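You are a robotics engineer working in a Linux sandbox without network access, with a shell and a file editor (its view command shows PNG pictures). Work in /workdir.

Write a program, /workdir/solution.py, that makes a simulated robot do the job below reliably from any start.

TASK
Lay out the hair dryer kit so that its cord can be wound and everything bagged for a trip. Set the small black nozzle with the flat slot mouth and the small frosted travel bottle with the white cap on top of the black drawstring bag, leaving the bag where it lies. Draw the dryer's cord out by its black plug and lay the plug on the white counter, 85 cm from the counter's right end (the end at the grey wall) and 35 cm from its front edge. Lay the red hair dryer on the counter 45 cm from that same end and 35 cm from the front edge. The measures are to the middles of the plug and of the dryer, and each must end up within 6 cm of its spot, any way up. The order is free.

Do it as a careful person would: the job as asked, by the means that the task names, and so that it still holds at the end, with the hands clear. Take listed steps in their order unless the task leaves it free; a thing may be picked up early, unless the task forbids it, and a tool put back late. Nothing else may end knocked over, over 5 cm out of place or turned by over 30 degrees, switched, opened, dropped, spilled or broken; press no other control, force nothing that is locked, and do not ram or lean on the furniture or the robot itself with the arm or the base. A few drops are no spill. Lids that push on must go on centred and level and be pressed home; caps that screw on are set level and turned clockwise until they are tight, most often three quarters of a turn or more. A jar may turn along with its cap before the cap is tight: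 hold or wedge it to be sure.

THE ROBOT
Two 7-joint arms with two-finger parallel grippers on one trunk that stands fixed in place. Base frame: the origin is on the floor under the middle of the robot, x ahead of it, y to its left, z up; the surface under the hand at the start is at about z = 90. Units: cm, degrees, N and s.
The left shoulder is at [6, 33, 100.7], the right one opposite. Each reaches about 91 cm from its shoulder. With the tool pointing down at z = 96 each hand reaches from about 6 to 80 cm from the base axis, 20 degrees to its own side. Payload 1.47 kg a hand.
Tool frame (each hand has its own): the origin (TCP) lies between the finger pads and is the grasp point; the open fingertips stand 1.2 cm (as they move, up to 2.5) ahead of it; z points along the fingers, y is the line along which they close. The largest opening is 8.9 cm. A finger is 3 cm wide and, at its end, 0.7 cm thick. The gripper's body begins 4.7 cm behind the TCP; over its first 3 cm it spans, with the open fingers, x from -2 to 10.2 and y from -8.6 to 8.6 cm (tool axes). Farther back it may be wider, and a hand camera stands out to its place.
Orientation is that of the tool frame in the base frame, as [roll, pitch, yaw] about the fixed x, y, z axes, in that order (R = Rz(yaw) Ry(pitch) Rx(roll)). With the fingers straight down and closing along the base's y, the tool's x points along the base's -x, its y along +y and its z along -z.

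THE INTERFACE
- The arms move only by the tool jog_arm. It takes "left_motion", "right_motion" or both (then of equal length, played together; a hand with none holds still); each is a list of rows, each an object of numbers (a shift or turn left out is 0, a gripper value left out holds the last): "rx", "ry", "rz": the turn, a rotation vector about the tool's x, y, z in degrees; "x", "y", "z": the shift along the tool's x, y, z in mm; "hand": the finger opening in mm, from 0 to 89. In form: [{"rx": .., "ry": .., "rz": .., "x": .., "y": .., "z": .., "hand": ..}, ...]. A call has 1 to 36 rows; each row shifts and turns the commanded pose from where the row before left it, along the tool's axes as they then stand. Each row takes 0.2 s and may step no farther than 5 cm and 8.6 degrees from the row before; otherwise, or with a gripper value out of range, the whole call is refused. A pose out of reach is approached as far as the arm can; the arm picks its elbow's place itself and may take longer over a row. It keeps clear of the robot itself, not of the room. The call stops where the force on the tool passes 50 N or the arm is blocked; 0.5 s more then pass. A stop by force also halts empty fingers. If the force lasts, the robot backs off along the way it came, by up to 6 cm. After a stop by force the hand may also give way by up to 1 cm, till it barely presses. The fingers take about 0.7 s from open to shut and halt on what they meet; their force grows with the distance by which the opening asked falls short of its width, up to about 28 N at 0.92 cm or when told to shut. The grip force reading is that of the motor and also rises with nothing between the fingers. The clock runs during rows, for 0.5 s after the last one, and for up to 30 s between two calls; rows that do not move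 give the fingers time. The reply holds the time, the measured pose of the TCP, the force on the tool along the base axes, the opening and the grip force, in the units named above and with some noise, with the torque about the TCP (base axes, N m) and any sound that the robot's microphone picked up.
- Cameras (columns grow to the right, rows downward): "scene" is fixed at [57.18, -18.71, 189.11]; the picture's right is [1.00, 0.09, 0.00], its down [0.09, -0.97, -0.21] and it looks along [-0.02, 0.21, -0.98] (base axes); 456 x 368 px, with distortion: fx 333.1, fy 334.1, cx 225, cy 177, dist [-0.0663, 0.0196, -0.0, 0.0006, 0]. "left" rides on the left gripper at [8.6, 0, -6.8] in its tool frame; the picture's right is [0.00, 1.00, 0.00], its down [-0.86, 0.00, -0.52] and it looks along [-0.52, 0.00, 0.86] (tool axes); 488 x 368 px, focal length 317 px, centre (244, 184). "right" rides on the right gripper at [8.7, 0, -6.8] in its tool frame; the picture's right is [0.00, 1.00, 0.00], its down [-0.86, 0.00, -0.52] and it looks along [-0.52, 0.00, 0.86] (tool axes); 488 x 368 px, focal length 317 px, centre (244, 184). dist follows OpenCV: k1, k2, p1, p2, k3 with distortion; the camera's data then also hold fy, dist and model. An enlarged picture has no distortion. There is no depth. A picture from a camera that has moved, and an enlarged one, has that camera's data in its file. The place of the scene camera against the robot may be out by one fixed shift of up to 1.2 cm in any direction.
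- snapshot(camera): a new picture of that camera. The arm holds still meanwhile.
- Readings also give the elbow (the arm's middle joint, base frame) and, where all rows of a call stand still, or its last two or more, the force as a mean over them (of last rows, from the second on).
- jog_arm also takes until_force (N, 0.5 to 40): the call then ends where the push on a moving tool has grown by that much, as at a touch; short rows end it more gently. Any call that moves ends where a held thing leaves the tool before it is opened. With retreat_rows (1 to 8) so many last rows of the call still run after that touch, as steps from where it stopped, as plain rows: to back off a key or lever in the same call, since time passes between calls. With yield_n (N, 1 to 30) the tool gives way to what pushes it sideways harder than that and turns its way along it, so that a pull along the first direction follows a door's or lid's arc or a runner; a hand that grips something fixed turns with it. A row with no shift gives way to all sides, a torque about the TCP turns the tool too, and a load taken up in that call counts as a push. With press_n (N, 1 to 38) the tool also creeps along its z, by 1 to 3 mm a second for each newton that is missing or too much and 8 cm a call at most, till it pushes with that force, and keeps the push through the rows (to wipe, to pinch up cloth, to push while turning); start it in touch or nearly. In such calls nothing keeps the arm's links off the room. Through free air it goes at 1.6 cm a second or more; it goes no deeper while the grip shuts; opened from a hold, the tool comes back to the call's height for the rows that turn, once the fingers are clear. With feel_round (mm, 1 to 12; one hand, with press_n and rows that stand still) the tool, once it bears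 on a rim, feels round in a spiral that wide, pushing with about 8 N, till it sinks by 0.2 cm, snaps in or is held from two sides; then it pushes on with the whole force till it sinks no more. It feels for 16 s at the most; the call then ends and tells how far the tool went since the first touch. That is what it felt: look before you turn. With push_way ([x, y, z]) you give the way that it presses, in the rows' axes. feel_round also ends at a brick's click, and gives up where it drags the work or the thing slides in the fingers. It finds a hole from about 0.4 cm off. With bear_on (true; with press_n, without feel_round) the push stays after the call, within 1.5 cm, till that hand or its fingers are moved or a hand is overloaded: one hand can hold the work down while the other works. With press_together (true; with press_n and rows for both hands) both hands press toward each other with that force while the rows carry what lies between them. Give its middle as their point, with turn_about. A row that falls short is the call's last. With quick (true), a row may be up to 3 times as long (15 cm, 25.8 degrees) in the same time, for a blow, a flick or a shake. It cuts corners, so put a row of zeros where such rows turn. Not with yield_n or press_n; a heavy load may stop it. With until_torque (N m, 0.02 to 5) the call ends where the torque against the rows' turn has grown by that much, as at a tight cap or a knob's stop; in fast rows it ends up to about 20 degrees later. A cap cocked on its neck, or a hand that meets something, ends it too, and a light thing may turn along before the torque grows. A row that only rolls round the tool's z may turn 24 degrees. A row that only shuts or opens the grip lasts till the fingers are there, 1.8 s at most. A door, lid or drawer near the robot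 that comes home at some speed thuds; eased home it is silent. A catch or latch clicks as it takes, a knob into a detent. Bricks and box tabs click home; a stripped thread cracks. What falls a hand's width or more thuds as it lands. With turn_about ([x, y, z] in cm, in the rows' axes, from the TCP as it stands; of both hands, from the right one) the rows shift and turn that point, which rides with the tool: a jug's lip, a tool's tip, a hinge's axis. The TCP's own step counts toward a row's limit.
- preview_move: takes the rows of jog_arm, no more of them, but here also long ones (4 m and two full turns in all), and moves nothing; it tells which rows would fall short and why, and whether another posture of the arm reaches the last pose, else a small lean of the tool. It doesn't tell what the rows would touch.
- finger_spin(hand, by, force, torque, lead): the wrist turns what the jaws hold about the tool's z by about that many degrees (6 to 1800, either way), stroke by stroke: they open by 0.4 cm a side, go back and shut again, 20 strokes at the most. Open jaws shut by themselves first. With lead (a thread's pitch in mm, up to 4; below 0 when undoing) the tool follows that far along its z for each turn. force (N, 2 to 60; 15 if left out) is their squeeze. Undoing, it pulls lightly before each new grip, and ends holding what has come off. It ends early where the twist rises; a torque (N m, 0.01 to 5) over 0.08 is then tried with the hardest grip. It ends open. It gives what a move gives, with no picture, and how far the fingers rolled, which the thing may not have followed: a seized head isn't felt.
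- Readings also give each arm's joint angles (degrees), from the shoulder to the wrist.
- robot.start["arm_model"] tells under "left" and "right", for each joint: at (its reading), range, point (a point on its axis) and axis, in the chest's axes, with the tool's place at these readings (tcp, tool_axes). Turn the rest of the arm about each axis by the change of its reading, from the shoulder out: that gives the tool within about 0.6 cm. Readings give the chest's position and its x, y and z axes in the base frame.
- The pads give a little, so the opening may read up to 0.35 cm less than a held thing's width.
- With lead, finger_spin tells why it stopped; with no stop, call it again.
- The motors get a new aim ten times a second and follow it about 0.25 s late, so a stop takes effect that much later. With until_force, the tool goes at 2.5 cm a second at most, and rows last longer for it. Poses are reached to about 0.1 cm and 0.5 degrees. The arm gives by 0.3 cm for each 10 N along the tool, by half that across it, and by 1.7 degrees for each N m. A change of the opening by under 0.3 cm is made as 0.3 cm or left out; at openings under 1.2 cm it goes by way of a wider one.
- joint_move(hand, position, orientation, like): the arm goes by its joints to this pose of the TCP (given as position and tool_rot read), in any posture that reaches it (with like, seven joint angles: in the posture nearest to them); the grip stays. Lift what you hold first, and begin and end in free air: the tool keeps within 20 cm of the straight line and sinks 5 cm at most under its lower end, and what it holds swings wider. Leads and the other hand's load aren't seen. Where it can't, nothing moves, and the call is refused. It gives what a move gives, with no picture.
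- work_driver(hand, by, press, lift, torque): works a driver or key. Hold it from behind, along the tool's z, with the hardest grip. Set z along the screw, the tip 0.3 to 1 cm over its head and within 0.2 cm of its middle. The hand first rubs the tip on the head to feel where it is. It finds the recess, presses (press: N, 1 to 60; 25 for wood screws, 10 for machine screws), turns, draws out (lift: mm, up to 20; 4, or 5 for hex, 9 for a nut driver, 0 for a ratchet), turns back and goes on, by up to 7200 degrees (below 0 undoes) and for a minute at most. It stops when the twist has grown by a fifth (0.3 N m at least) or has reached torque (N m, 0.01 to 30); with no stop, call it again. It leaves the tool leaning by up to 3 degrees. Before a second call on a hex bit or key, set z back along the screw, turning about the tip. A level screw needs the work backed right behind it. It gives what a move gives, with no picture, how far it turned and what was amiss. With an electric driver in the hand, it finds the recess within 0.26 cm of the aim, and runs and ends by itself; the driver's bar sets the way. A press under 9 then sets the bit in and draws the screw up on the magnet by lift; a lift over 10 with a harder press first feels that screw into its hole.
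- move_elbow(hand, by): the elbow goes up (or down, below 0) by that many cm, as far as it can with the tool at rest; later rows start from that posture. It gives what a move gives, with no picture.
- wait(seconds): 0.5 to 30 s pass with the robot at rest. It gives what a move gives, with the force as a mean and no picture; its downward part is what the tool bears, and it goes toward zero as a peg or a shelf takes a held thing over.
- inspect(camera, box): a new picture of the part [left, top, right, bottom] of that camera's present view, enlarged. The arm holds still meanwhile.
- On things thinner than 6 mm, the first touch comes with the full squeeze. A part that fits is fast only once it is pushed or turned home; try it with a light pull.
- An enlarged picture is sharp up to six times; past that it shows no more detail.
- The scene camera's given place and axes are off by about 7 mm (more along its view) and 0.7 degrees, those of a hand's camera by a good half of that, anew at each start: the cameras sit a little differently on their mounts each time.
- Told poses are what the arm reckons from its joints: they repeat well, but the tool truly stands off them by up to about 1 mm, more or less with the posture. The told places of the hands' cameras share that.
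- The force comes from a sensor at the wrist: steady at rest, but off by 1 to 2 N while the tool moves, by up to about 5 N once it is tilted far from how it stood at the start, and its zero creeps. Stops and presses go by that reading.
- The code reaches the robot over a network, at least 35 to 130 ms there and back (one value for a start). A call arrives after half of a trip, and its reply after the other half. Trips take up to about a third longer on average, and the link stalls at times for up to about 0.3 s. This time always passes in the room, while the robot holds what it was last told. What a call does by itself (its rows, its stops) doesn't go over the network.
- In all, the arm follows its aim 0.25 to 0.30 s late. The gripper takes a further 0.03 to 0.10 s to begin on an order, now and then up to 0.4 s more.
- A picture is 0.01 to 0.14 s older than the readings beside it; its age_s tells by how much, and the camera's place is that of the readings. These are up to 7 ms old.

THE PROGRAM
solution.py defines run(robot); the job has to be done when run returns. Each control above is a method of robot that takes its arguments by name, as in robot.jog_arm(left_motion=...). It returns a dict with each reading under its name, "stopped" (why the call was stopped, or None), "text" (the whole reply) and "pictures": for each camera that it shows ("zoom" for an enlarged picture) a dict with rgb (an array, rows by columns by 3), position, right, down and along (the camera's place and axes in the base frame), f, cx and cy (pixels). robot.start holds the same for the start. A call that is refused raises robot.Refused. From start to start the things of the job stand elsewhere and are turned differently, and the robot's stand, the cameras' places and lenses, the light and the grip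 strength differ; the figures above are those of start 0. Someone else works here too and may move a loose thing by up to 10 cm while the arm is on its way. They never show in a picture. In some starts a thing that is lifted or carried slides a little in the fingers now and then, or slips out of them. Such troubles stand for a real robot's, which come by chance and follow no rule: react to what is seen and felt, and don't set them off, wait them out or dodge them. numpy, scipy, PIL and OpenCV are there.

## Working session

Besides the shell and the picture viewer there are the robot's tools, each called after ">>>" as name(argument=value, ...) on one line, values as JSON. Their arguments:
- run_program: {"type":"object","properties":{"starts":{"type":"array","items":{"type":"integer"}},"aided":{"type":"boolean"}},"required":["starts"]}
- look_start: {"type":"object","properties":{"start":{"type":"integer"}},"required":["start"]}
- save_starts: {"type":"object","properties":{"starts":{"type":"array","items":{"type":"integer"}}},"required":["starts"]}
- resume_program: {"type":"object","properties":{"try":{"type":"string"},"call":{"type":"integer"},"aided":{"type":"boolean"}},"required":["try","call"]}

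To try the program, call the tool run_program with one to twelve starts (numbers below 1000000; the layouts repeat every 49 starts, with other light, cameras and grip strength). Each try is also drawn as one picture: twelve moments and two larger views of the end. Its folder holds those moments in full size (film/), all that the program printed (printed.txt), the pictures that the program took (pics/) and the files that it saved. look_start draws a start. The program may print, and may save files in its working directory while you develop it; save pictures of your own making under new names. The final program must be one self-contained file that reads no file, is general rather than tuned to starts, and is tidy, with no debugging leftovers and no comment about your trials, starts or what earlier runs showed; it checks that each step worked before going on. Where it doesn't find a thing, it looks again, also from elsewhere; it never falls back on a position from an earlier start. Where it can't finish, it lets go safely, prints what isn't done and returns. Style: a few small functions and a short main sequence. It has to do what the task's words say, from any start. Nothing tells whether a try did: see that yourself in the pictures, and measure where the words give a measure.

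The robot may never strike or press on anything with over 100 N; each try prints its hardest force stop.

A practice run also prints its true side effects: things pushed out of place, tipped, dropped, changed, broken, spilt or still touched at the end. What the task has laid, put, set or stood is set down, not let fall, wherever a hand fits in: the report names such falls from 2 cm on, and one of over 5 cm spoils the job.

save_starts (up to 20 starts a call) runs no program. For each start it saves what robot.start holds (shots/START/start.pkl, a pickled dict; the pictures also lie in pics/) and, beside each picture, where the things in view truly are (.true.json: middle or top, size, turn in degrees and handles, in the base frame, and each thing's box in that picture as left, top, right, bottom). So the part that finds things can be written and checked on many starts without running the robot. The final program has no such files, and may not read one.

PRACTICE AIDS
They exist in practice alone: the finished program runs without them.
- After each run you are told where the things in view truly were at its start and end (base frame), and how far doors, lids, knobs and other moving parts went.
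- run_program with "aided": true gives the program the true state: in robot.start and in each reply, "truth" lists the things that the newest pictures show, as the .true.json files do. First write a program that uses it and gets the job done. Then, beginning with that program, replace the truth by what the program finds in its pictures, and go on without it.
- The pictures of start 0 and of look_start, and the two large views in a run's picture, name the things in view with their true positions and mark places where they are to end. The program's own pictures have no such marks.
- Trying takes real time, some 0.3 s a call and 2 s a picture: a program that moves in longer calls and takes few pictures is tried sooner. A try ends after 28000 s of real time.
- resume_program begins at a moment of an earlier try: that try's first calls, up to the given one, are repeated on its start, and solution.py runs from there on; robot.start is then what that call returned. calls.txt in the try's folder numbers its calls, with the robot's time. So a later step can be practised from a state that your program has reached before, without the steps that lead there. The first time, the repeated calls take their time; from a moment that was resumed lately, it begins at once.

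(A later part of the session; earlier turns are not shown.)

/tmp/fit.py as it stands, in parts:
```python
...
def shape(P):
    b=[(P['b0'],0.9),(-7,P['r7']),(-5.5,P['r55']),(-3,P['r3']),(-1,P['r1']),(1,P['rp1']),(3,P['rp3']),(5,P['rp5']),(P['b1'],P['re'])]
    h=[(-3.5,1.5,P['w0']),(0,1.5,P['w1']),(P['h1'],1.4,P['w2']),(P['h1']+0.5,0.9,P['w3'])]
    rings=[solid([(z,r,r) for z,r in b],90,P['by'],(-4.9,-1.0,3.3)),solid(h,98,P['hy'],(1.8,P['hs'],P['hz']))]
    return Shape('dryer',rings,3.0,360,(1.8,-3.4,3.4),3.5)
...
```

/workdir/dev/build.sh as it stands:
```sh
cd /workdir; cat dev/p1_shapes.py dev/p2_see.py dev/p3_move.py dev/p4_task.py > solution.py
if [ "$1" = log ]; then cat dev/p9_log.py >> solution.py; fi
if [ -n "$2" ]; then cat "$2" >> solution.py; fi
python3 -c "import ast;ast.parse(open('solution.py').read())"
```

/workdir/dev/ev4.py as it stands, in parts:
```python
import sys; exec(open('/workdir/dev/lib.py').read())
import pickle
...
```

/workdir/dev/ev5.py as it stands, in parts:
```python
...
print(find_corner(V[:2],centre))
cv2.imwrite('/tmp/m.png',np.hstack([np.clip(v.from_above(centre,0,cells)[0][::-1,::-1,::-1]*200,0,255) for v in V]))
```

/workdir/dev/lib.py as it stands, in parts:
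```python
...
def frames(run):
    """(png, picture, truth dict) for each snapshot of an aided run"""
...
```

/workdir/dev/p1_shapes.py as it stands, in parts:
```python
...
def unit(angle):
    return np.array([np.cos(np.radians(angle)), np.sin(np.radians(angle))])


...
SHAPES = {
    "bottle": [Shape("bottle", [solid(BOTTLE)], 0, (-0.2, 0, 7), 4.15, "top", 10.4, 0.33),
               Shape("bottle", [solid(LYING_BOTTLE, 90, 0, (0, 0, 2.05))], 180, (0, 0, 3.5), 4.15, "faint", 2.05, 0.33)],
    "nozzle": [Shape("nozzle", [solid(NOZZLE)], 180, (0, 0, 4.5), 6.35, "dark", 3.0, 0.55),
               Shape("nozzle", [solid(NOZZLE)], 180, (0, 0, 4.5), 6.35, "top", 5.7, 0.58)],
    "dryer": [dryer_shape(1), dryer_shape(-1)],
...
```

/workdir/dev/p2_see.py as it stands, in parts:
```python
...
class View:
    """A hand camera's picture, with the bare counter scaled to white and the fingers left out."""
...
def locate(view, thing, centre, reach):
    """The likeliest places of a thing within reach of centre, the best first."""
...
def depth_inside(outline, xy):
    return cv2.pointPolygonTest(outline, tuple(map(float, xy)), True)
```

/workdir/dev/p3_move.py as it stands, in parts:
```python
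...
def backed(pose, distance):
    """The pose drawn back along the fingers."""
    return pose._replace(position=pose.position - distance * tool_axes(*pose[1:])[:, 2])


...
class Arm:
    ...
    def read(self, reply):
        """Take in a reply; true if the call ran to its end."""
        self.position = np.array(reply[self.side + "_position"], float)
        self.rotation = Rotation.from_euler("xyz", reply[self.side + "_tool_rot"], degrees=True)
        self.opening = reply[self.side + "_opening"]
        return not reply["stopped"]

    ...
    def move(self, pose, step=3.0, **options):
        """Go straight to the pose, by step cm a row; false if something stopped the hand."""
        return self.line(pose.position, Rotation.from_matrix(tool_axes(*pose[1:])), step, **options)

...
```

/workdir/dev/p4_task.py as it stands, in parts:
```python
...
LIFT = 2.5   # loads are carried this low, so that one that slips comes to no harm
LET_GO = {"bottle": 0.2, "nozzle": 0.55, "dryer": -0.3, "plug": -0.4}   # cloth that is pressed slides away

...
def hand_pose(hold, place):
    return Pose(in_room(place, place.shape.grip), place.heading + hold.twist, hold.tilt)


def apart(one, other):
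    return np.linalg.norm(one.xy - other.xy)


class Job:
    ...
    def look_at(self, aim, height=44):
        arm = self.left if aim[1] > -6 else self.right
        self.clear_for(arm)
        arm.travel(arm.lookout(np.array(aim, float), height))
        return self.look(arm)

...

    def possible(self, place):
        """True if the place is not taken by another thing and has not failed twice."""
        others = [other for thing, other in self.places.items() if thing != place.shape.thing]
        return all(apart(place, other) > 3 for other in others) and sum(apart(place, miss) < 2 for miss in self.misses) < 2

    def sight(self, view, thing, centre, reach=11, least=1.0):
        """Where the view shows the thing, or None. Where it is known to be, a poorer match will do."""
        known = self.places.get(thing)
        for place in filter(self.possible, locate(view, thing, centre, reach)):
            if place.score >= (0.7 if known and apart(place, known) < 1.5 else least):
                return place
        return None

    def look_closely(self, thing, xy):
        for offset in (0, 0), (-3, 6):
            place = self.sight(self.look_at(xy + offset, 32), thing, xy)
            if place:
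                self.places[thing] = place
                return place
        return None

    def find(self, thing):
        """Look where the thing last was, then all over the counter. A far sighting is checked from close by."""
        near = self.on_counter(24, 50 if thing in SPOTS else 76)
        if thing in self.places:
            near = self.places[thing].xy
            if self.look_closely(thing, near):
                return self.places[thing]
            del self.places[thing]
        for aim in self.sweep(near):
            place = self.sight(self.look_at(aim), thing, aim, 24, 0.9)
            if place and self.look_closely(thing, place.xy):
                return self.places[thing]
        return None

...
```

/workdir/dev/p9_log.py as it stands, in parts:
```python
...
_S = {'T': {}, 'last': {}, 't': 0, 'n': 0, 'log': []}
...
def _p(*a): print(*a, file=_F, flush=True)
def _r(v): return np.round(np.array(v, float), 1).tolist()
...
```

>>> run_program(starts=[55,61,62,63], aided=true)

```text
start 55: the program ran to its end; ended at 957 s after 611 calls; force stops 0; side effects: none; picture: runs/026_start55/film.png
truly, at the start (base frame, cm): concentrator nozzle middle [38.9, 15.6, 92.8], turned -73.0 degrees; drawstring bag middle [75.2, 0.2, 91.2], its own corners [[63.8, 16.1, 90.1], [72.9, -11.5, 91.5], [75.8, -12.0, 92.0], [82.2, 15.0, 94.6]], 58% lying open; travel bottle middle [55.7, -5.4, 95.1], turned -64.0 degrees; hair dryer plug middle [27.6, 6.0, 90.9], turned 92.0 degrees; white counter top [49.0, 11.0, 90.0], turned -90.0 degrees; hair dryer middle [50.0, -23.6, 92.1], turned 130.0 degrees; hair dryer cord middle [34.1, -11.6, 90.5]; hair dryer switch middle [52.0, -20.1, 94.2], slid to 0.0 (shut 0.0, open 2.2);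 lid middle [55.7, -5.4, 99.8], turned -64.0 degrees; fan wheel middle [56.4, -24.5, 93.9], turned to 0.0 degrees (shut 0.0, open 360.0)
truly, at the end (base frame, cm): concentrator nozzle middle [70.8, 6.2, 93.0], turned -83.0 degrees; drawstring bag middle [75.2, 0.2, 91.2], its own corners [[63.8, 16.1, 90.1], [72.9, -11.5, 91.5], [75.8, -12.0, 92.0], [82.2, 15.0, 94.6]], 58% lying open; travel bottle middle [77.2, 5.0, 95.3], turned -64.0 degrees; hair dryer plug middle [50.1, 31.3, 90.9], turned 60.0 degrees; white counter top [49.0, 11.0, 90.0], turned -90.0 degrees; hair dryer middle [49.6, -9.4, 92.1], turned 117.0 degrees; hair dryer cord middle [41.1, 11.5, 90.7]
truly, parts that move: hair dryer switch slides from 0 (shut) to 22 (open) mm: 0 at the start, 0 to 0 on the way, 0 at the end; fan wheel turns from 0 (shut) to 360 (open) degrees: 0 at the start, -0.1 to 0.6 on the way, 0.2 at the end
The kit is laid out.

start 61: the program ran to its end; ended at 1111 s after 733 calls; force stops 0; side effects: none; picture: runs/026_start61/film.png
truly, at the start (base frame, cm): concentrator nozzle middle [51.7, 15.0, 92.8], turned 128.0 degrees; drawstring bag middle [75.2, 0.2, 91.2], its own corners [[63.8, 16.1, 90.1], [72.9, -11.5, 91.5], [75.8, -12.0, 92.0], [82.2, 15.0, 94.6]], 58% lying open; travel bottle middle [49.8, 35.1, 95.1], turned -176.0 degrees; hair dryer plug middle [27.6, 6.0, 90.9], turned 92.0 degrees; white counter top [49.0, 11.0, 90.0], turned -90.0 degrees; hair dryer middle [50.0, -23.6, 92.1], turned 130.0 degrees; hair dryer cord middle [34.1, -11.6, 90.5]; hair dryer switch middle [52.0, -20.1, 94.2], slid to 0.0 (shut 0.0, open 2.2); lid middle [49.8, 35.1, 99.8], turned -176.0 degrees
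truly, at the end (base frame, cm): concentrator nozzle middle [71.0, 4.4, 93.0], turned 103.0 degrees; drawstring bag middle [75.2, 0.2, 91.2], its own corners [[63.8, 16.0, 90.2], [72.9, -11.5, 91.5], [75.8, -12.0, 92.0], [82.4, 15.0, 94.5]], 58% lying open; travel bottle middle [77.9, 4.5, 95.3], turned -178.0 degrees; hair dryer plug middle [11.5, 17.6, 89.6], turned 119.0 degrees; white counter top [49.0, 11.0, 90.0], turned -90.0 degrees; hair dryer middle [50.5, -12.3, 92.3], turned 119.0 degrees
truly, parts that move: hair dryer switch slides from 0 (shut) to 22 (open) mm: 0 at the start, 0 to 0 on the way, 0 at the end; fan wheel turns from 0 (shut) to 360 (open) degrees: 0 at the start, -8.2 to 0.6 on the way, -4.8 at the end
Not seen in place: plug

start 62: the program ran to its end; ended at 913 s after 556 calls; force stops 0; side effects: none; picture: runs/026_start62/film.png
truly, at the start (base frame, cm): concentrator nozzle middle [62.4, 9.7, 92.8], turned 157.0 degrees; drawstring bag middle [80.2, -4.8, 91.2], its own corners [[68.8, 11.1, 90.1], [77.9, -16.4, 91.5], [80.8, -16.9, 92.0], [87.2, 10.0, 94.6]], 58% lying open; travel bottle middle [43.4, 26.1, 95.1], turned 24.0 degrees; hair dryer plug middle [32.6, 1.0, 90.9], turned 92.0 degrees; white counter top [54.0, 6.0, 90.0], turned -90.0 degrees; hair dryer middle [55.0, -28.6, 92.1], turned 130.0 degrees; lid middle [43.4, 26.1, 99.8], turned 24.0 degrees; hair dryer cord middle [39.1, -16.6, 90.5]; hair dryer switch middle [57.0, -25.1, 94.2], slid to 0.0 (shut 0.0, open 2.2)
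truly, at the end (base frame, cm): concentrator nozzle middle [75.9, 0.2, 93.0], turned 102.0 degrees; drawstring bag middle [80.2, -4.8, 91.2], its own corners [[68.8, 11.1, 90.2], [77.9, -16.4, 91.5], [80.8, -16.9, 92.0], [87.3, 10.0, 94.5]], 58% lying open; travel bottle middle [82.5, -0.7, 95.3], turned 4.0 degrees; hair dryer plug middle [54.0, 26.3, 90.9], turned 63.0 degrees; white counter top [54.0, 6.0, 90.0], turned -90.0 degrees; hair dryer middle [54.3, -14.3, 92.2], turned 117.0 degrees
truly, parts that move: hair dryer switch slides from 0 (shut) to 22 (open) mm: 0 at the start, 0 to 0 on the way, 0 at the end; fan wheel turns from 0 (shut) to 360 (open) degrees: 0 at the start, -0.1 to 0.1 on the way, -0.1 at the end
The kit is laid out.

start 63: the program ran to its end; ended at 973 s after 606 calls; force stops 0; side effects: none; picture: runs/026_start63/film.png
truly, at the start (base frame, cm): concentrator nozzle middle [47.2, 22.6, 92.8], turned -161.0 degrees; drawstring bag middle [75.2, 0.2, 91.2], its own corners [[63.8, 16.1, 90.1], [72.9, -11.5, 91.5], [75.8, -12.0, 92.0], [82.2, 15.0, 94.6]], 58% lying open; travel bottle middle [58.2, 12.7, 95.1], turned -76.0 degrees; hair dryer plug middle [27.6, 6.0, 90.9], turned 92.0 degrees; white counter top [49.0, 11.0, 90.0], turned -90.0 degrees; hair dryer middle [50.0, -23.6, 92.1], turned 130.0 degrees; hair dryer cord middle [34.1, -11.6, 90.5]; hair dryer switch middle [52.0, -20.1, 94.2], slid to 0.0 (shut 0.0, open 2.2); lid middle [58.2, 12.7, 99.8], turned -76.0 degrees
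truly, at the end (base frame, cm): concentrator nozzle middle [70.6, 6.5, 93.0], turned -118.0 degrees; drawstring bag middle [75.2, 0.2, 91.2], its own corners [[63.8, 16.1, 90.2], [72.9, -11.4, 91.5], [75.8, -12.0, 92.0], [82.2, 15.0, 94.6]], 58% lying open; travel bottle middle [77.2, 4.6, 95.3], turned -76.0 degrees; hair dryer plug middle [50.0, 30.1, 90.9], turned 62.0 degrees; white counter top [49.0, 11.0, 90.0], turned -90.0 degrees; hair dryer middle [50.0, -10.0, 92.2], turned 118.0 degrees
truly, parts that move: hair dryer switch slides from 0 (shut) to 22 (open) mm: 0 at the start, 0 to 0 on the way, 0 at the end; fan wheel turns from 0 (shut) to 360 (open) degrees: 0 at the start, 0 to 0.1 on the way, -0 at the end
The kit is laid out.
```

```bash
cd /workdir && python3 dev/brief.py 025 | cut -c1-260
```

```text
(no output)
```

```bash
cd /workdir && python3 dev/brief.py 026_start55 026_start61 | grep -v "r24\|NO" | cut -c1-200 | head -90
```

```text
===== 026_start55 611 957.5 s joint_move counter [14.7, -54.6] 0.0
!! shifted bottle [9.9, 0.7]
!! shifted bottle [-6.6, 5.4]
pick @72 bottle False opening 0.0 [49.0, -0.0, 97.0]
  see @97 h31 r11 bottle OK 1 [55.4, -8.2] 72 score 1.08 err 2.8 dh -44 next 0.77
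  see @115 h31 r11 bottle OK 1 [54.4, -8.8] 42 score 0.90 err 3.6 dh -74 next 2.13
!! shifted nozzle [-0.4, 6.8]
!! shifted nozzle [1.7, 5.1] touch97.28
!! short @218 right [40.6, 20.7, 94.5] 18 35 by 3.3 cm 0.1 deg {'until_force': 5}
pick @218 nozzle False opening 8.89 [38.9, 20.1, 97.3]
!! shifted dryer [1.5, 6.1]
!! shifted dryer [2.8, 5.4] touch95.14
!! short @349 right [54.8, -14.9, 93.4] 117 0 by 1.7 cm 0.3 deg {'until_force': 5}
pick @349 dryer False opening 6.47 [54.9, -14.8, 95.1]
!! shifted plug [-2.1, -7.5]
!! shifted plug [-2.5, 7.7]
pick @413 plug False opening 0.0 [24.6, 13.6, 92.9]
 cpu 266 lowest {'dryer': 1.12, 'nozzle': 1.29, 'bottle': 0.9, 'plug': 1.18}
===== 026_start61 733 1111.1 s joint_move counter [14.8, -54.8] 0.0
!! shifted bottle [-4.9, 6.6]
!! shifted bottle [-4.4, 1.7]
pick @52 bottle False opening 0.0 [45.2, 36.6, 97.1]
  see @96 h32 r11 bottle OK 0 [71.6, -14.2] -9 score 1.06 err 53.8 dh 0 next 0.68
  see @100 h27 r11 bottle OK 0 [70.4, -16.8] -3 score 1.02 err 55.9 dh 0 next 0.71
  see @112 h32 r11 bottle OK 0 [72.9, -14.3] -9 score 1.12 err 54.5 dh 0 next 0.69
  see @116 h27 r11 bottle OK 0 [70.8, -16.7] -3 score 1.19 err 55.9 dh 0 next 0.70
  see @146 h32 r11 bottle OK 0 [72.4, -16.1] -9 score 1.05 err 56.0 dh 0 next 0.73
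  see @150 h27 r11 bottle OK 0 [71.7, -17.2] 3 score 0.82 err 56.7 dh 0 next 0.69
!! shifted nozzle [-6.9, 1.1]
!! shifted nozzle [7.9, 2.5]
pick @263 nozzle False opening 0.0 [59.7, 17.6, 94.5]
  see @286 h32 r11 nozzle OK 1 [37.0, -10.0] 90 score 1.12 err 29.0 dh 52 next 0.72
  see @291 h25 r11 nozzle OK 1 [37.2, -9.8] 90 score 1.05 err 28.8 dh 52 next 0.70
  see @293 h20 r11 nozzle OK 1 [37.8, -9.2] 114 score 0.76 err 27.9 dh 76 next 0.61
  see @300 h32 r11 nozzle OK 1 [37.8, -10.1] 87 score 0.97 err 28.7 dh 49 next 0.72
  see @352 h32 r11 nozzle OK 1 [35.1, -10.4] 81 score 1.01 err 30.3 dh 43 next 0.93
  see @356 h26 r11 nozzle OK 1 [35.9, -11.3] 90 score 0.85 err 30.7 dh 52 next 0.73
  see @444 h32 r11 nozzle OK 1 [51.7, -17.2] 27 score 1.06 err 32.2 dh -11 next 0.46
  see @456 h32 r11 nozzle OK 1 [52.3, -18.2] 30 score 0.91 err 33.2 dh -8 next 0.44
  see @468 h32 r11 nozzle OK 1 [52.7, -19.0] 30 score 0.84 err 34.0 dh -8 next 0.59
  see @472 h26 r11 nozzle OK 1 [52.4, -19.1] 27 score 0.70 err 34.1 dh -11 next 0.62
  see @474 h20 r11 nozzle OK 1 [52.6, -19.1] 30 score 0.82 err 34.1 dh -8 next 0.36 touch97.93
!! short @477 right [52.6, -19.1, 94.5] 30 35 by 4.1 cm 0.3 deg {'until_force': 5}
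pick @477 nozzle False opening 8.88 [50.7, -20.2, 97.9]
!! shifted dryer [2.9, 7.2]
!! shifted dryer [-2.6, 1.9] | p3.44 c3.44 d[50.8,-12.7,93.6]117/101 p[11.5,17.6,89.6]118/78 touch95.67 touch95.77 touch95.61 rel95.6 d[50.5,-12.3,92.3]119/94 | p4.04 c4.04 b[77.8,4.4,97.4]-177/0 rel9
  see @589 h32 r11 nozzle OK 1 [52.0, -20.3] 111 score 0.72 err 35.3 dh 73 next 0.71
  see @601 h32 r11 nozzle OK 1 [51.8, -20.5] 111 score 0.87 err 35.5 dh 73 next 0.55
 cpu 287 lowest {'dryer': 1.11, 'nozzle': 0.7, 'bottle': 0.82}
```

```bash
cd /workdir && grep -n "true.*plug\|true.*dryer\|pick\|carry\|plan dryer" runs/026_start61/log.txt | cut -c1-150; sed -n '505,530p' runs/026_start61/calls.txt | tr '\n' ';'
```

```text
3:   true @3 dryer [50.0, -23.6, 92.1] 130.0 98
4:   true @3 plug [27.6, 6.0, 90.9] 92.0 93
23:pick @52 bottle False opening 0.0 [45.2, 36.6, 97.1]
93:pick @263 nozzle False opening 0.0 [59.7, 17.6, 94.5]
158:pick @477 nozzle False opening 8.88 [50.7, -20.2, 97.9]
161:plan dryer right tilt 0 az 120 -> [49.8, -9.9] 105 strain 1.9 1.2 clear 0.0 6.7
164:plan dryer right tilt 0 az 120 -> [49.8, -9.9] 105 strain 2.2 1.2 clear -1.1 6.7
168:pick @502 dryer True opening 3.44 [49.4, -18.4, 95.8]
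169:carry @504 True opening 3.44 [52.8, -6.9, 96.0]
170:   true @505 dryer [50.8, -12.7, 93.6] 117.0 101
171:   true @505 plug [11.5, 17.6, 89.6] 118.0 78
176:   true @516 dryer [50.5, -12.3, 92.3] 119.0 94
198:pick @568 bottle True opening 4.04 [49.5, 34.9, 99.5]
199:carry @570 True opening 4.04 [77.5, 4.5, 99.4]
221:pick @636 nozzle True opening 6.33 [51.8, 15.1, 97.1]
222:carry @638 True opening 6.28 [71.2, 4.4, 97.1]
505 737.0 s snapshot;506 738.7 s wait;507 739.9 s jog_arm;508 740.6 s jog_arm;509 741.4 s jog_arm;510 743.3 s jog_arm;511 745.3 s jog_arm;512 746.7 s jog_arm;513 748.1 s jog_arm;514 750.4 s joint_move;515 751.4 s jog_arm;516 751.5 s snapshot;517 754.8 s jog_arm;518 755.9 s joint_move;519 756.0 s snapshot;520 760.5 s joint_move;521 760.6 s snapshot;522 765.5 s joint_move;523 767.8 s joint_move;524 767.9 s snapshot;525 773.1 s joint_move;526 773.2 s snapshot;527 778.4 s joint_move;528 779.9 s joint_move;529 780.0 s snapshot;530 785.0 s joint_move;
```

View /workdir/runs/026_start61/film.png

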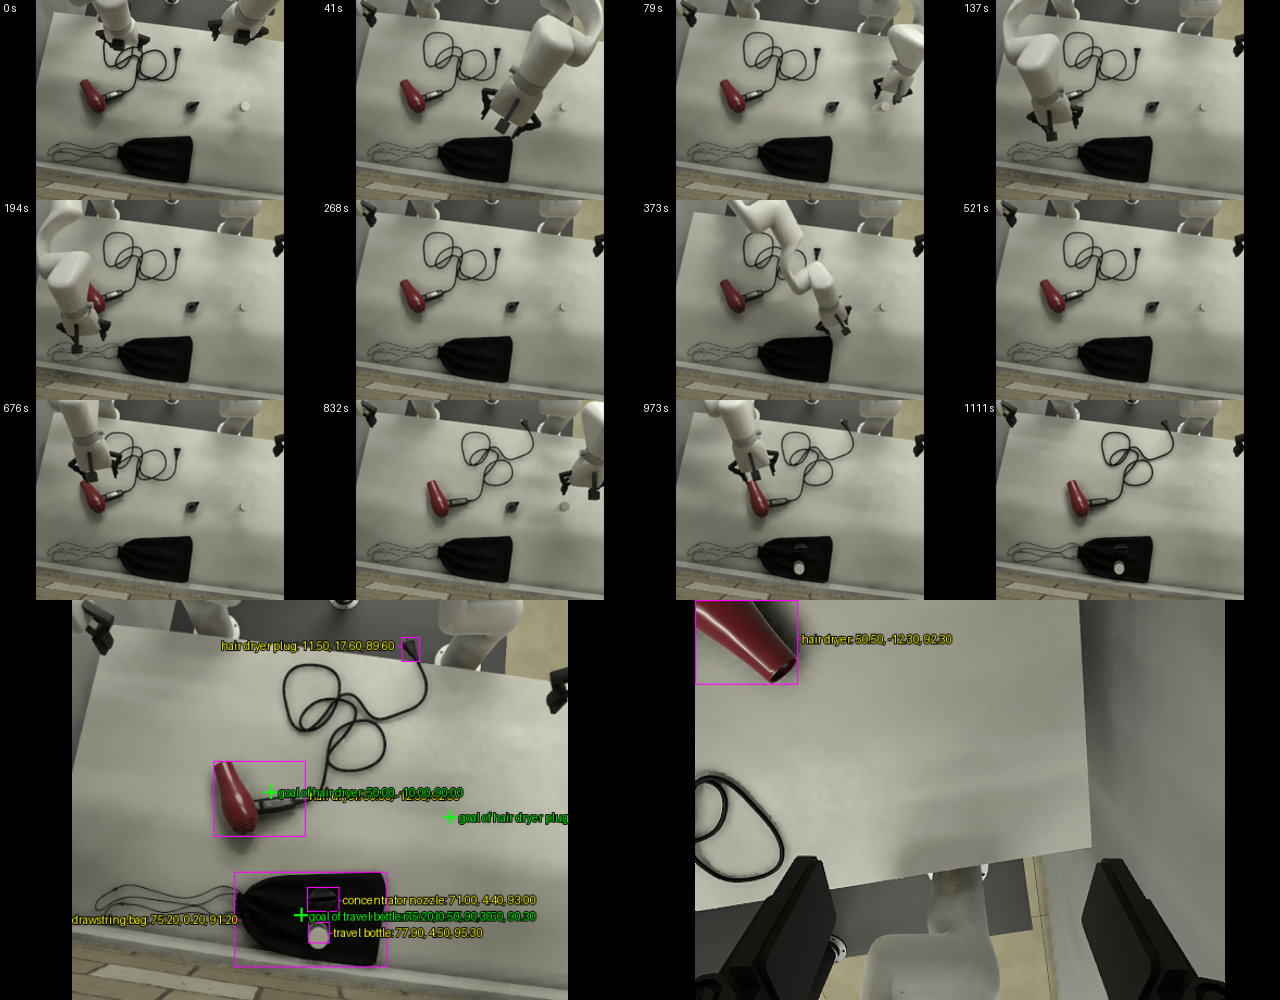

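```bash
cd /workdir && python3 - <<'E'
p='/workdir/dev/p4_task.py'; s=open(p).read()
a=s.index('    def possible'); b=s.index('    def sight')
s=s[:a]+'''    def possible(self, place):
        """False for a place that another thing takes up, or for a doubtful one that has failed twice."""
        thing = place.shape.thing
        by_bag = self.bag is not None and depth_inside(self.bag, place.xy) > -4
        if thing == "nozzle" and place.shape.look == "top" and not by_bag:   # on white, all of it must show
            return False
        taken = any(apart(place, other) < 3 for name, other in self.places.items() if name != thing)
        return not taken and (place.score > CLEAR or sum(apart(place, miss) < 2 for miss in self.misses) < 2)

'''+s[b:]
a=s.index('    def look_closely'); b=s.index('    def find(')
s=s[:a]+'''    def look_closely(self, thing, xy):
        """The thing's place near xy, from one clear match or from two fair ones that agree; else None."""
        earlier = []
        for offset in (0, 0), (-3, 7), (-6, -5):
            place = self.sight(self.look_at(xy + offset, 32), thing, xy)
            if place and (place.score > CLEAR or any(apart(place, other) < 1 for other in earlier)):
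                self.places[thing] = place
                return place
            earlier += [place] if place else []
        return None

'''+s[b:]
s=s.replace('''LET_GO = {''','''CLEAR = 1.3   # a match that scores this needs no second look
LET_GO = {''')
open(p,'w').write(s)
E
cat > dev/x4.py <<'E'

# experiment: the program's belief is shifted, as if each thing had been moved while the arm was on its way
_rng = np.random.default_rng()
_find0, _close0 = Job.find, Job.close_in
def _shifted(place, lo, hi):
    d = _rng.uniform(lo, hi) * unit(_rng.uniform(0, 360)); _p('!! shifted', place.shape.thing, _r(d))
    return place._replace(xy=place.xy + d)
def _find(self, t):
    place = _find0(self, t)
    if place and self.bag is not None and not _S.get('a' + t):
        _S['a' + t] = True; place = self.places[t] = _shifted(place, 6, 10)
    return place
def _close(self, hold, place):
    place = _close0(self, hold, place)
    if place and not _S.get('b' + place.shape.thing):
        t = place.shape.thing
        _S['b' + t] = True; place = self.places[t] = _shifted(place, 3, 9)
        hold.arm.move(backed(hand_pose(hold, place), 14))
    return place
Job.find, Job.close_in = _find, _close
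E
sh dev/build.sh log dev/x4.py
```

```text
(no output)
```

>>> run_program(starts=[61,64,65,66], aided=true)

```text
start 61: the program ran to its end; ended at 450 s after 308 calls; force stops 0; side effects: none; picture: runs/027_start61/film.png
truly, at the start (base frame, cm): concentrator nozzle middle [51.7, 15.0, 92.8], turned 128.0 degrees; drawstring bag middle [75.2, 0.2, 91.2], its own corners [[63.8, 16.1, 90.1], [72.9, -11.5, 91.5], [75.8, -12.0, 92.0], [82.2, 15.0, 94.6]], 58% lying open; travel bottle middle [49.8, 35.1, 95.1], turned -176.0 degrees; hair dryer plug middle [27.6, 6.0, 90.9], turned 92.0 degrees; white counter top [49.0, 11.0, 90.0], turned -90.0 degrees; hair dryer middle [50.0, -23.6, 92.1], turned 130.0 degrees; hair dryer cord middle [34.1, -11.6, 90.5]; hair dryer switch middle [52.0, -20.1, 94.2], slid to 0.0 (shut 0.0, open 2.2); lid middle [49.8, 35.1, 99.8], turned -176.0 degrees
truly, at the end (base frame, cm): concentrator nozzle middle [71.1, 4.2, 93.0], turned 111.0 degrees; drawstring bag middle [75.2, 0.2, 91.2], its own corners [[63.8, 16.0, 90.2], [72.9, -11.5, 91.5], [75.8, -12.0, 92.0], [82.3, 15.0, 94.5]], 58% lying open; travel bottle middle [77.7, 4.4, 95.3], turned -177.0 degrees; hair dryer plug middle [49.9, 30.9, 90.9], turned 61.0 degrees; white counter top [49.0, 11.0, 90.0], turned -90.0 degrees; hair dryer middle [49.9, -9.9, 92.2], turned 118.0 degrees
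truly, parts that move: hair dryer switch slides from 0 (shut) to 22 (open) mm: 0 at the start, 0 to 0 on the way, 0 at the end; fan wheel turns from 0 (shut) to 360 (open) degrees: 0 at the start, -0.1 to 0 on the way, -0.1 at the end
The kit is laid out.

start 64: the program ran to its end; ended at 490 s after 326 calls; force stops 0; side effects: none; picture: runs/027_start64/film.png
truly, at the start (base frame, cm): concentrator nozzle middle [40.2, 11.3, 92.8], turned 92.0 degrees; drawstring bag middle [75.2, -4.8, 91.2], its own corners [[63.8, 11.1, 90.1], [72.9, -16.5, 91.5], [75.8, -17.0, 92.0], [82.2, 10.0, 94.6]], 58% lying open; travel bottle middle [50.7, 13.5, 95.1], turned 110.0 degrees; hair dryer plug middle [27.6, 1.0, 90.9], turned 92.0 degrees; white counter top [49.0, 6.0, 90.0], turned -90.0 degrees; hair dryer middle [50.0, -28.6, 92.1], turned 130.0 degrees; lid middle [50.7, 13.5, 99.8], turned 110.0 degrees; hair dryer cord middle [34.1, -16.6, 90.5]; hair dryer switch middle [52.0, -25.1, 94.2], slid to 0.0 (shut 0.0, open 2.2)
truly, at the end (base frame, cm): concentrator nozzle middle [70.0, 3.5, 92.9], turned 41.0 degrees; drawstring bag middle [75.2, -4.8, 91.2], its own corners [[63.7, 11.1, 90.0], [72.9, -16.5, 91.5], [75.8, -17.0, 92.0], [82.2, 10.0, 94.6]], 58% lying open; travel bottle middle [74.9, -0.8, 92.2], turned 131.0 degrees; hair dryer plug middle [50.2, 26.1, 90.9], turned 60.0 degrees; white counter top [49.0, 6.0, 90.0], turned -90.0 degrees; hair dryer middle [49.5, -14.6, 92.1], turned 121.0 degrees
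truly, parts that move: hair dryer switch slides from 0 (shut) to 22 (open) mm: 0 at the start, 0 to 0 on the way, 0 at the end; fan wheel turns from 0 (shut) to 360 (open) degrees: 0 at the start, 0 to 0.7 on the way, 0.7 at the end
The kit is laid out.

start 65: the program ran to its end; ended at 449 s after 312 calls; force stops 0; side effects: none; picture: runs/027_start65/film.png
truly, at the start (base frame, cm): concentrator nozzle middle [61.6, 25.6, 92.8], turned -178.0 degrees; drawstring bag middle [75.2, 5.2, 91.2], its own corners [[63.8, 21.1, 90.1], [72.9, -6.5, 91.5], [75.8, -7.0, 92.0], [82.2, 20.0, 94.6]], 58% lying open; travel bottle middle [46.2, 36.4, 95.1], turned 175.0 degrees; hair dryer plug middle [27.6, 11.0, 90.9], turned 92.0 degrees; white counter top [49.0, 16.0, 90.0], turned -90.0 degrees; hair dryer middle [50.0, -18.6, 92.1], turned 130.0 degrees; lid middle [46.2, 36.4, 99.8], turned 175.0 degrees; hair dryer cord middle [34.1, -6.6, 90.5]; hair dryer switch middle [52.0, -15.1, 94.2], slid to 0.0 (shut 0.0, open 2.2); fan wheel middle [56.4, -19.5, 93.9], turned to 0.0 degrees (shut 0.0, open 360.0)
truly, at the end (base frame, cm): concentrator nozzle middle [70.8, 9.4, 93.0], turned -118.0 degrees; drawstring bag middle [75.2, 5.2, 91.2], its own corners [[63.8, 21.1, 90.2], [72.9, -6.5, 91.5], [75.8, -7.0, 92.0], [82.2, 20.0, 94.5]], 58% lying open; travel bottle middle [77.4, 9.3, 95.3], turned 176.0 degrees; hair dryer plug middle [50.4, 35.6, 90.9], turned 60.0 degrees; white counter top [49.0, 16.0, 90.0], turned -90.0 degrees; hair dryer middle [50.4, -5.1, 92.2], turned 117.0 degrees; hair dryer cord middle [41.3, 14.0, 90.7]
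truly, parts that move: hair dryer switch slides from 0 (shut) to 22 (open) mm: 0 at the start, 0 to 0 on the way, 0 at the end; fan wheel turns from 0 (shut) to 360 (open) degrees: 0 at the start, -0.1 to 0.2 on the way, 0.1 at the end
The kit is laid out.

start 66: the program ran to its end; ended at 452 s after 317 calls; force stops 0; side effects: none; picture: runs/027_start66/film.png
truly, at the start (base frame, cm): concentrator nozzle middle [57.4, 2.9, 92.8], turned -123.0 degrees; drawstring bag middle [75.2, 5.2, 91.2], its own corners [[63.8, 21.1, 90.1], [72.9, -6.5, 91.5], [75.8, -7.0, 92.0], [82.2, 20.0, 94.6]], 58% lying open; travel bottle middle [49.9, 39.3, 95.1], turned -120.0 degrees; hair dryer plug middle [27.6, 11.0, 90.9], turned 92.0 degrees; white counter top [49.0, 16.0, 90.0], turned -90.0 degrees; hair dryer middle [50.0, -18.6, 92.1], turned 130.0 degrees; lid middle [49.9, 39.3, 99.8], turned -120.0 degrees; hair dryer cord middle [34.1, -6.6, 90.5]; hair dryer switch middle [52.0, -15.1, 94.2], slid to 0.0 (shut 0.0, open 2.2)
truly, at the end (base frame, cm): concentrator nozzle middle [70.9, 9.4, 93.0], turned -116.0 degrees; drawstring bag middle [75.2, 5.2, 91.2], its own corners [[63.8, 21.0, 90.2], [72.9, -6.5, 91.5], [75.8, -7.0, 92.0], [82.3, 20.0, 94.6]], 58% lying open; travel bottle middle [77.5, 9.5, 95.3], turned -119.0 degrees; hair dryer plug middle [50.5, 35.7, 90.9], turned 57.0 degrees; white counter top [49.0, 16.0, 90.0], turned -90.0 degrees; hair dryer middle [50.4, -4.8, 92.2], turned 118.0 degrees; hair dryer cord middle [40.7, 15.3, 90.7]
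truly, parts that move: hair dryer switch slides from 0 (shut) to 22 (open) mm: 0 at the start, 0 to 0 on the way, 0 at the end; fan wheel turns from 0 (shut) to 360 (open) degrees: 0 at the start, 0 to 0.7 on the way, 0.7 at the end
The kit is laid out.
```

```bash
cd /workdir && python3 dev/brief.py $(ls runs | tail -1 | cut -c1-3) | grep -v "r24" | cut -c1-230
```

```text
===== 027_start61 308 449.7 s joint_move counter [14.8, -54.8] 0.0
!! shifted bottle [-0.9, 8.2]
!! shifted bottle [0.4, 5.4] touch101.38
!! short @53 left [50.0, 40.2, 97.0] 351 35 by 5.2 cm 0.2 deg {'until_force': 5}
pick @53 bottle False opening 7.08 [47.3, 40.7, 101.4] | p4.12 c4.12 b[77.7,4.3,97.5]-177/0 rel97.2 b[77.7,4.4,95.3]-177/0
!! shifted nozzle [1.1, 7.0]
!! shifted nozzle [2.1, -3.0] touch96.54
!! short @115 right [53.9, 12.0, 94.5] 39 35 by 2.3 cm 0.6 deg {'until_force': 5}
pick @115 nozzle False opening 8.88 [52.9, 11.6, 96.5] | p6.33 c6.33 n[71.2,4.2,95.3]111/1 rel95.1 n[71.1,4.2,93.0]111/2
!! shifted dryer [8.5, 3.3]
!! shifted dryer [2.6, -2.1] touch97.84
!! short @173 right [54.6, -22.1, 93.4] 117 0 by 4.4 cm 0.2 deg {'until_force': 5}
pick @173 dryer False opening 6.48 [54.6, -22.2, 97.8] | p3.56 c3.56 d[49.9,-9.9,94.4]117/98 p[25.6,8.8,90.8]124/93 touch93.48 touch93.48 touch93.49 rel93.5 d[49.9,-9.9,92.2]118/98
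!! shifted plug [-8.8, 3.0]
  see @221 h22 r11 plug NO 0 [25.5, 8.4] 30 score 0.79 err 0.4 dh -4 next 0.09
!! shifted plug [-5.8, 3.7]
pick @240 plug False opening 0.0 [19.5, 11.9, 92.8] | p3.35 c3.35 p[50.0,30.2,93.3]68/94 touch92.82 touch92.82 touch92.82 rel92.8 p[49.9,30.9,90.9]61/93
 cpu 73 lowest {'dryer': 1.47, 'nozzle': 1.17, 'bottle': 1.88, 'plug': 1.16}
===== 027_start64 326 490.0 s joint_move counter [14.7, -59.8] 0.0
!! shifted bottle [-6.3, 0.1]
!! shifted bottle [5.7, 1.8]
!! short @50 left [53.1, 16.6, 101.5] 333 35 by 0.7 cm 0.7 deg {} touch99.91
!! short @51 left [55.9, 15.2, 97.0] 333 35 by 3.3 cm 0.3 deg {'until_force': 5}
pick @51 bottle False opening 7.48 [54.6, 16.0, 99.9] b[51.2,16.2,92.1]-178/90 | p4.05 c4.05 b[74.9,-0.9,94.5]130/90 rel93.7 b[74.9,-0.8,92.2]131/91
!! shifted nozzle [5.5, -3.0]
  see @96 h24 r11 nozzle NO 1 [40.2, 11.1] 3 score 1.04 err 0.2 dh 1 next 0.26
  see @106 h32 r11 nozzle NO 1 [40.0, 11.1] 3 score 1.32 err 0.3 dh 1 next 0.67
  see @110 h32 r11 nozzle NO 0 [40.2, 10.8] 6 score 0.75 err 0.5 dh 4 next 0.50
!! shifted nozzle [0.8, -3.1] touch96.84
!! short @126 left [41.1, 8.1, 94.5] 3 35 by 2.8 cm 0.5 deg {'until_force': 5}
pick @126 nozzle False opening 8.88 [39.5, 8.0, 96.8] | p6.31 c6.31 n[70.1,3.5,95.2]41/1 rel95.1 n[70.0,3.5,92.9]41/0
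!! shifted dryer [7.7, 2.0]
!! shifted dryer [-1.9, 7.3]
pick @186 dryer False opening 1.25 [50.1, -18.0, 93.4] rel93.4 | p3.56 c3.56 d[49.7,-14.6,94.6]117/98 p[25.1,4.1,90.9]120/93 touch95.83 touch93.71 touch93.67 rel93.7 d[49.7,-14.5,92.3]116/98
!! shifted plug [7.7, -1.9]
!! shifted plug [4.9, 2.3]
pick @254 plug False opening 0.56 [29.6, 5.8, 93.1] rel93.1 p[24.1,5.6,90.9]113/93 | p3.36 c3.36 p[49.9,25.2,93.4]67/93 touch92.75 touch92.75 touch92.75 rel92.8 p[50.2,26.1,90.9]60/93
 cpu 75 lowest {'dryer': 1.42, 'nozzle': 1.1, 'bottle': 1.35, 'plug': 1.18}
===== 027_start65 312 449.3 s joint_move counter [15.3, -49.9] 0.0
!! shifted bottle [-4.0, 7.5]
!! shifted bottle [-1.2, -3.1] touch101.26
!! short @53 left [44.8, 33.2, 97.0] 354 35 by 5.1 cm 0.4 deg {'until_force': 5}
pick @53 bottle False opening 7.11 [42.0, 33.5, 101.3] | p4.14 c4.14 b[77.4,9.4,97.6]176/0 rel97.3 b[77.4,9.3,95.3]176/0
!! shifted nozzle [-7.1, 2.3]
!! shifted nozzle [2.6, -1.8] touch97.43
!! short @112 left [64.2, 23.8, 94.5] 273 35 by 3.5 cm 0.3 deg {'until_force': 5}
pick @112 nozzle False opening 8.89 [64.1, 25.8, 97.4] | p6.31 c6.31 n[70.8,9.3,95.2]-118/0 rel95.1 n[70.8,9.4,93.0]-118/1
!! shifted dryer [-6.9, -0.4]
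!! shifted dryer [2.5, -2.6] touch98.18
!! short @175 right [54.5, -17.7, 93.4] 117 0 by 4.8 cm 0.4 deg {'until_force': 5}
pick @175 dryer False opening 6.08 [54.5, -17.6, 98.2] | p3.57 c3.57 d[50.3,-5.1,94.7]117/98 p[26.1,13.6,90.8]126/93 touch93.39 touch93.41 rel93.4 d[50.4,-5.1,92.3]117/98
!! shifted plug [2.4, 6.0]
!! shifted plug [1.8, -7.7]
pick @242 plug False opening 0.0 [27.4, 5.5, 92.9] | p3.34 c3.34 p[50.2,35.0,93.4]65/94 touch92.81 touch92.81 touch92.81 rel92.8 p[50.4,35.6,90.9]60/93
 cpu 75 lowest {'dryer': 1.53, 'nozzle': 1.17, 'bottle': 1.13, 'plug': 1.16}
===== 027_start66 317 452.1 s joint_move counter [15.3, -49.9] 0.0
!! shifted bottle [-8.9, -3.2]
!! shifted bottle [2.8, -1.2] touch97.67
!! short @57 left [52.4, 38.2, 97.0] 354 35 by 0.8 cm 0.2 deg {'until_force': 5}
pick @57 bottle False opening 7.08 [52.0, 38.2, 97.7] | p4.17 c4.17 b[77.5,9.5,97.6]-119/0 rel97.2 b[77.5,9.5,95.3]-119/1
!! shifted nozzle [-1.3, -7.3]
!! shifted nozzle [-5.4, 3.1]
pick @121 nozzle False opening 0.0 [52.0, 6.1, 94.5] | p6.33 c6.33 n[70.9,9.5,95.3]-116/0 rel95.1 n[70.9,9.4,93.0]-116/2
!! shifted dryer [-2.9, -6.2]
!! shifted dryer [-5.0, -6.8] touch97.34
!! short @182 right [47.0, -21.8, 93.4] 117 0 by 3.9 cm 0.3 deg {'until_force': 5}
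pick @182 dryer False opening 6.48 [47.1, -21.8, 97.3] | p3.57 c3.57 d[50.3,-4.7,94.5]117/98 p[26.0,13.2,90.9]128/93 rel93.4 d[50.4,-4.9,92.3]118/98
!! shifted plug [2.1, -7.7]
!! shifted plug [6.6, -1.8]
pick @247 plug False opening 0.48 [32.2, 11.2, 92.8] p[25.6,14.0,90.9]120/93 | p3.36 c3.36 p[50.2,35.2,93.4]63/93 touch92.78 touch92.78 touch92.78 rel92.8 p[50.5,35.7,90.9]57/93
 cpu 75 lowest {'dryer': 1.43, 'nozzle': 1.2, 'bottle': 1.02, 'plug': 1.14}
```

```bash
cd /workdir && grep -n "nozzle" runs/027_start64/log.txt | head -16 | cut -c1-130; cat > /tmp/v.py <<'E'
exec(open('/workdir/dev/lib.py').read())
ims=[]
for f,p,T,call in frames('runs/027_start64'):
    if call in (90,96,103,106,110,113,114,115,116) or 85<call<120:
        t=T.get('concentrator nozzle')
        if not t: continue
        xy=np.array(t['centre'][:2]); c=locate(View(p),'nozzle',xy,8)
        print(call,f,[([s is q.shape for s in SHAPES['nozzle']].index(True),round(q.score,2)) for q in c[:3]])
        im=p['rgb'][:,:,::-1].copy(); cv2.putText(im,str(call),(4,16),0,.6,(0,255,255),1); ims.append(im)
while len(ims)%3: ims.append(ims[0]*0)
cv2.imwrite('/tmp/m.png',np.vstack([np.hstack(ims[i:i+3]) for i in range(0,len(ims),3)]))
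E
python3 /tmp/v.py
```

```text
2:   true @3 nozzle [40.2, 11.3, 92.8] 92.0 0
8:  see @16 h44 r24 nozzle OK 0 [40.7, 10.9] 18 score 1.20 err 0.7 dh 16 next 0.95
9:  see @19 h32 r11 nozzle OK 0 [40.1, 11.0] 3 score 1.35 err 0.3 dh 1 next 0.30
40:  see @92 h32 r11 nozzle OK 0 [40.1, 11.0] 3 score 1.40 err 0.3 dh 1 next 0.36
41:!! shifted nozzle [5.5, -3.0]
42:plan nozzle left tilt 45 az 3 -> [70.1, 3.4] -47 strain 0.3 0.1 clear 15.0 1.7
43:  see @96 h24 r11 nozzle NO 1 [40.2, 11.1] 3 score 1.04 err 0.2 dh 1 next 0.26
45:  see @102 h32 r11 nozzle OK 0 [40.8, 11.0] 18 score 1.22 err 0.7 dh 16 next 0.60
46:  see @106 h32 r11 nozzle NO 1 [40.0, 11.1] 3 score 1.32 err 0.3 dh 1 next 0.67
47:  see @110 h32 r11 nozzle NO 0 [40.2, 10.8] 6 score 0.75 err 0.5 dh 4 next 0.50
48:  see @113 h44 r24 nozzle OK 0 [40.8, 10.9] 18 score 1.17 err 0.8 dh 16 next 0.97
49:  see @116 h32 r11 nozzle OK 0 [40.1, 11.2] 3 score 1.36 err 0.2 dh 1 next 0.33
50:plan nozzle left tilt 35 az 3 -> [70.0, 3.5] -47 strain 0.3 0.1 clear 20.2 1.3
51:  see @120 h25 r11 nozzle OK 0 [40.1, 11.2] 3 score 1.45 err 0.2 dh 1 next 0.36
52:  see @122 h20 r11 nozzle OK 0 [40.2, 11.2] 3 score 1.36 err 0.2 dh 1 next 0.25
53:!! shifted nozzle [0.8, -3.1]
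86 runs/027_start64/pics/106_left.png []
89 runs/027_start64/pics/109_left.png []
92 runs/027_start64/pics/113_left.png [(1, 1.42), (0, 1.36), (1, 0.3)]
96 runs/027_start64/pics/117_left.png [(0, 1.06), (1, 0.99), (1, 0.27)]
99 runs/027_start64/pics/121_left.png []
102 runs/027_start64/pics/124_left.png [(1, 1.31), (0, 1.23), (1, 0.51)]
106 runs/027_start64/pics/129_left.png [(0, 1.33), (1, 1.3), (1, 0.42)]
110 runs/027_start64/pics/133_left.png [(0, 0.73), (1, 0.62), (0, 0.3)]
113 runs/027_start64/pics/137_left.png [(0, 1.28), (1, 1.27), (1, 0.53)]
116 runs/027_start64/pics/140_left.png [(0, 1.34), (1, 1.31), (1, 0.35)]
```

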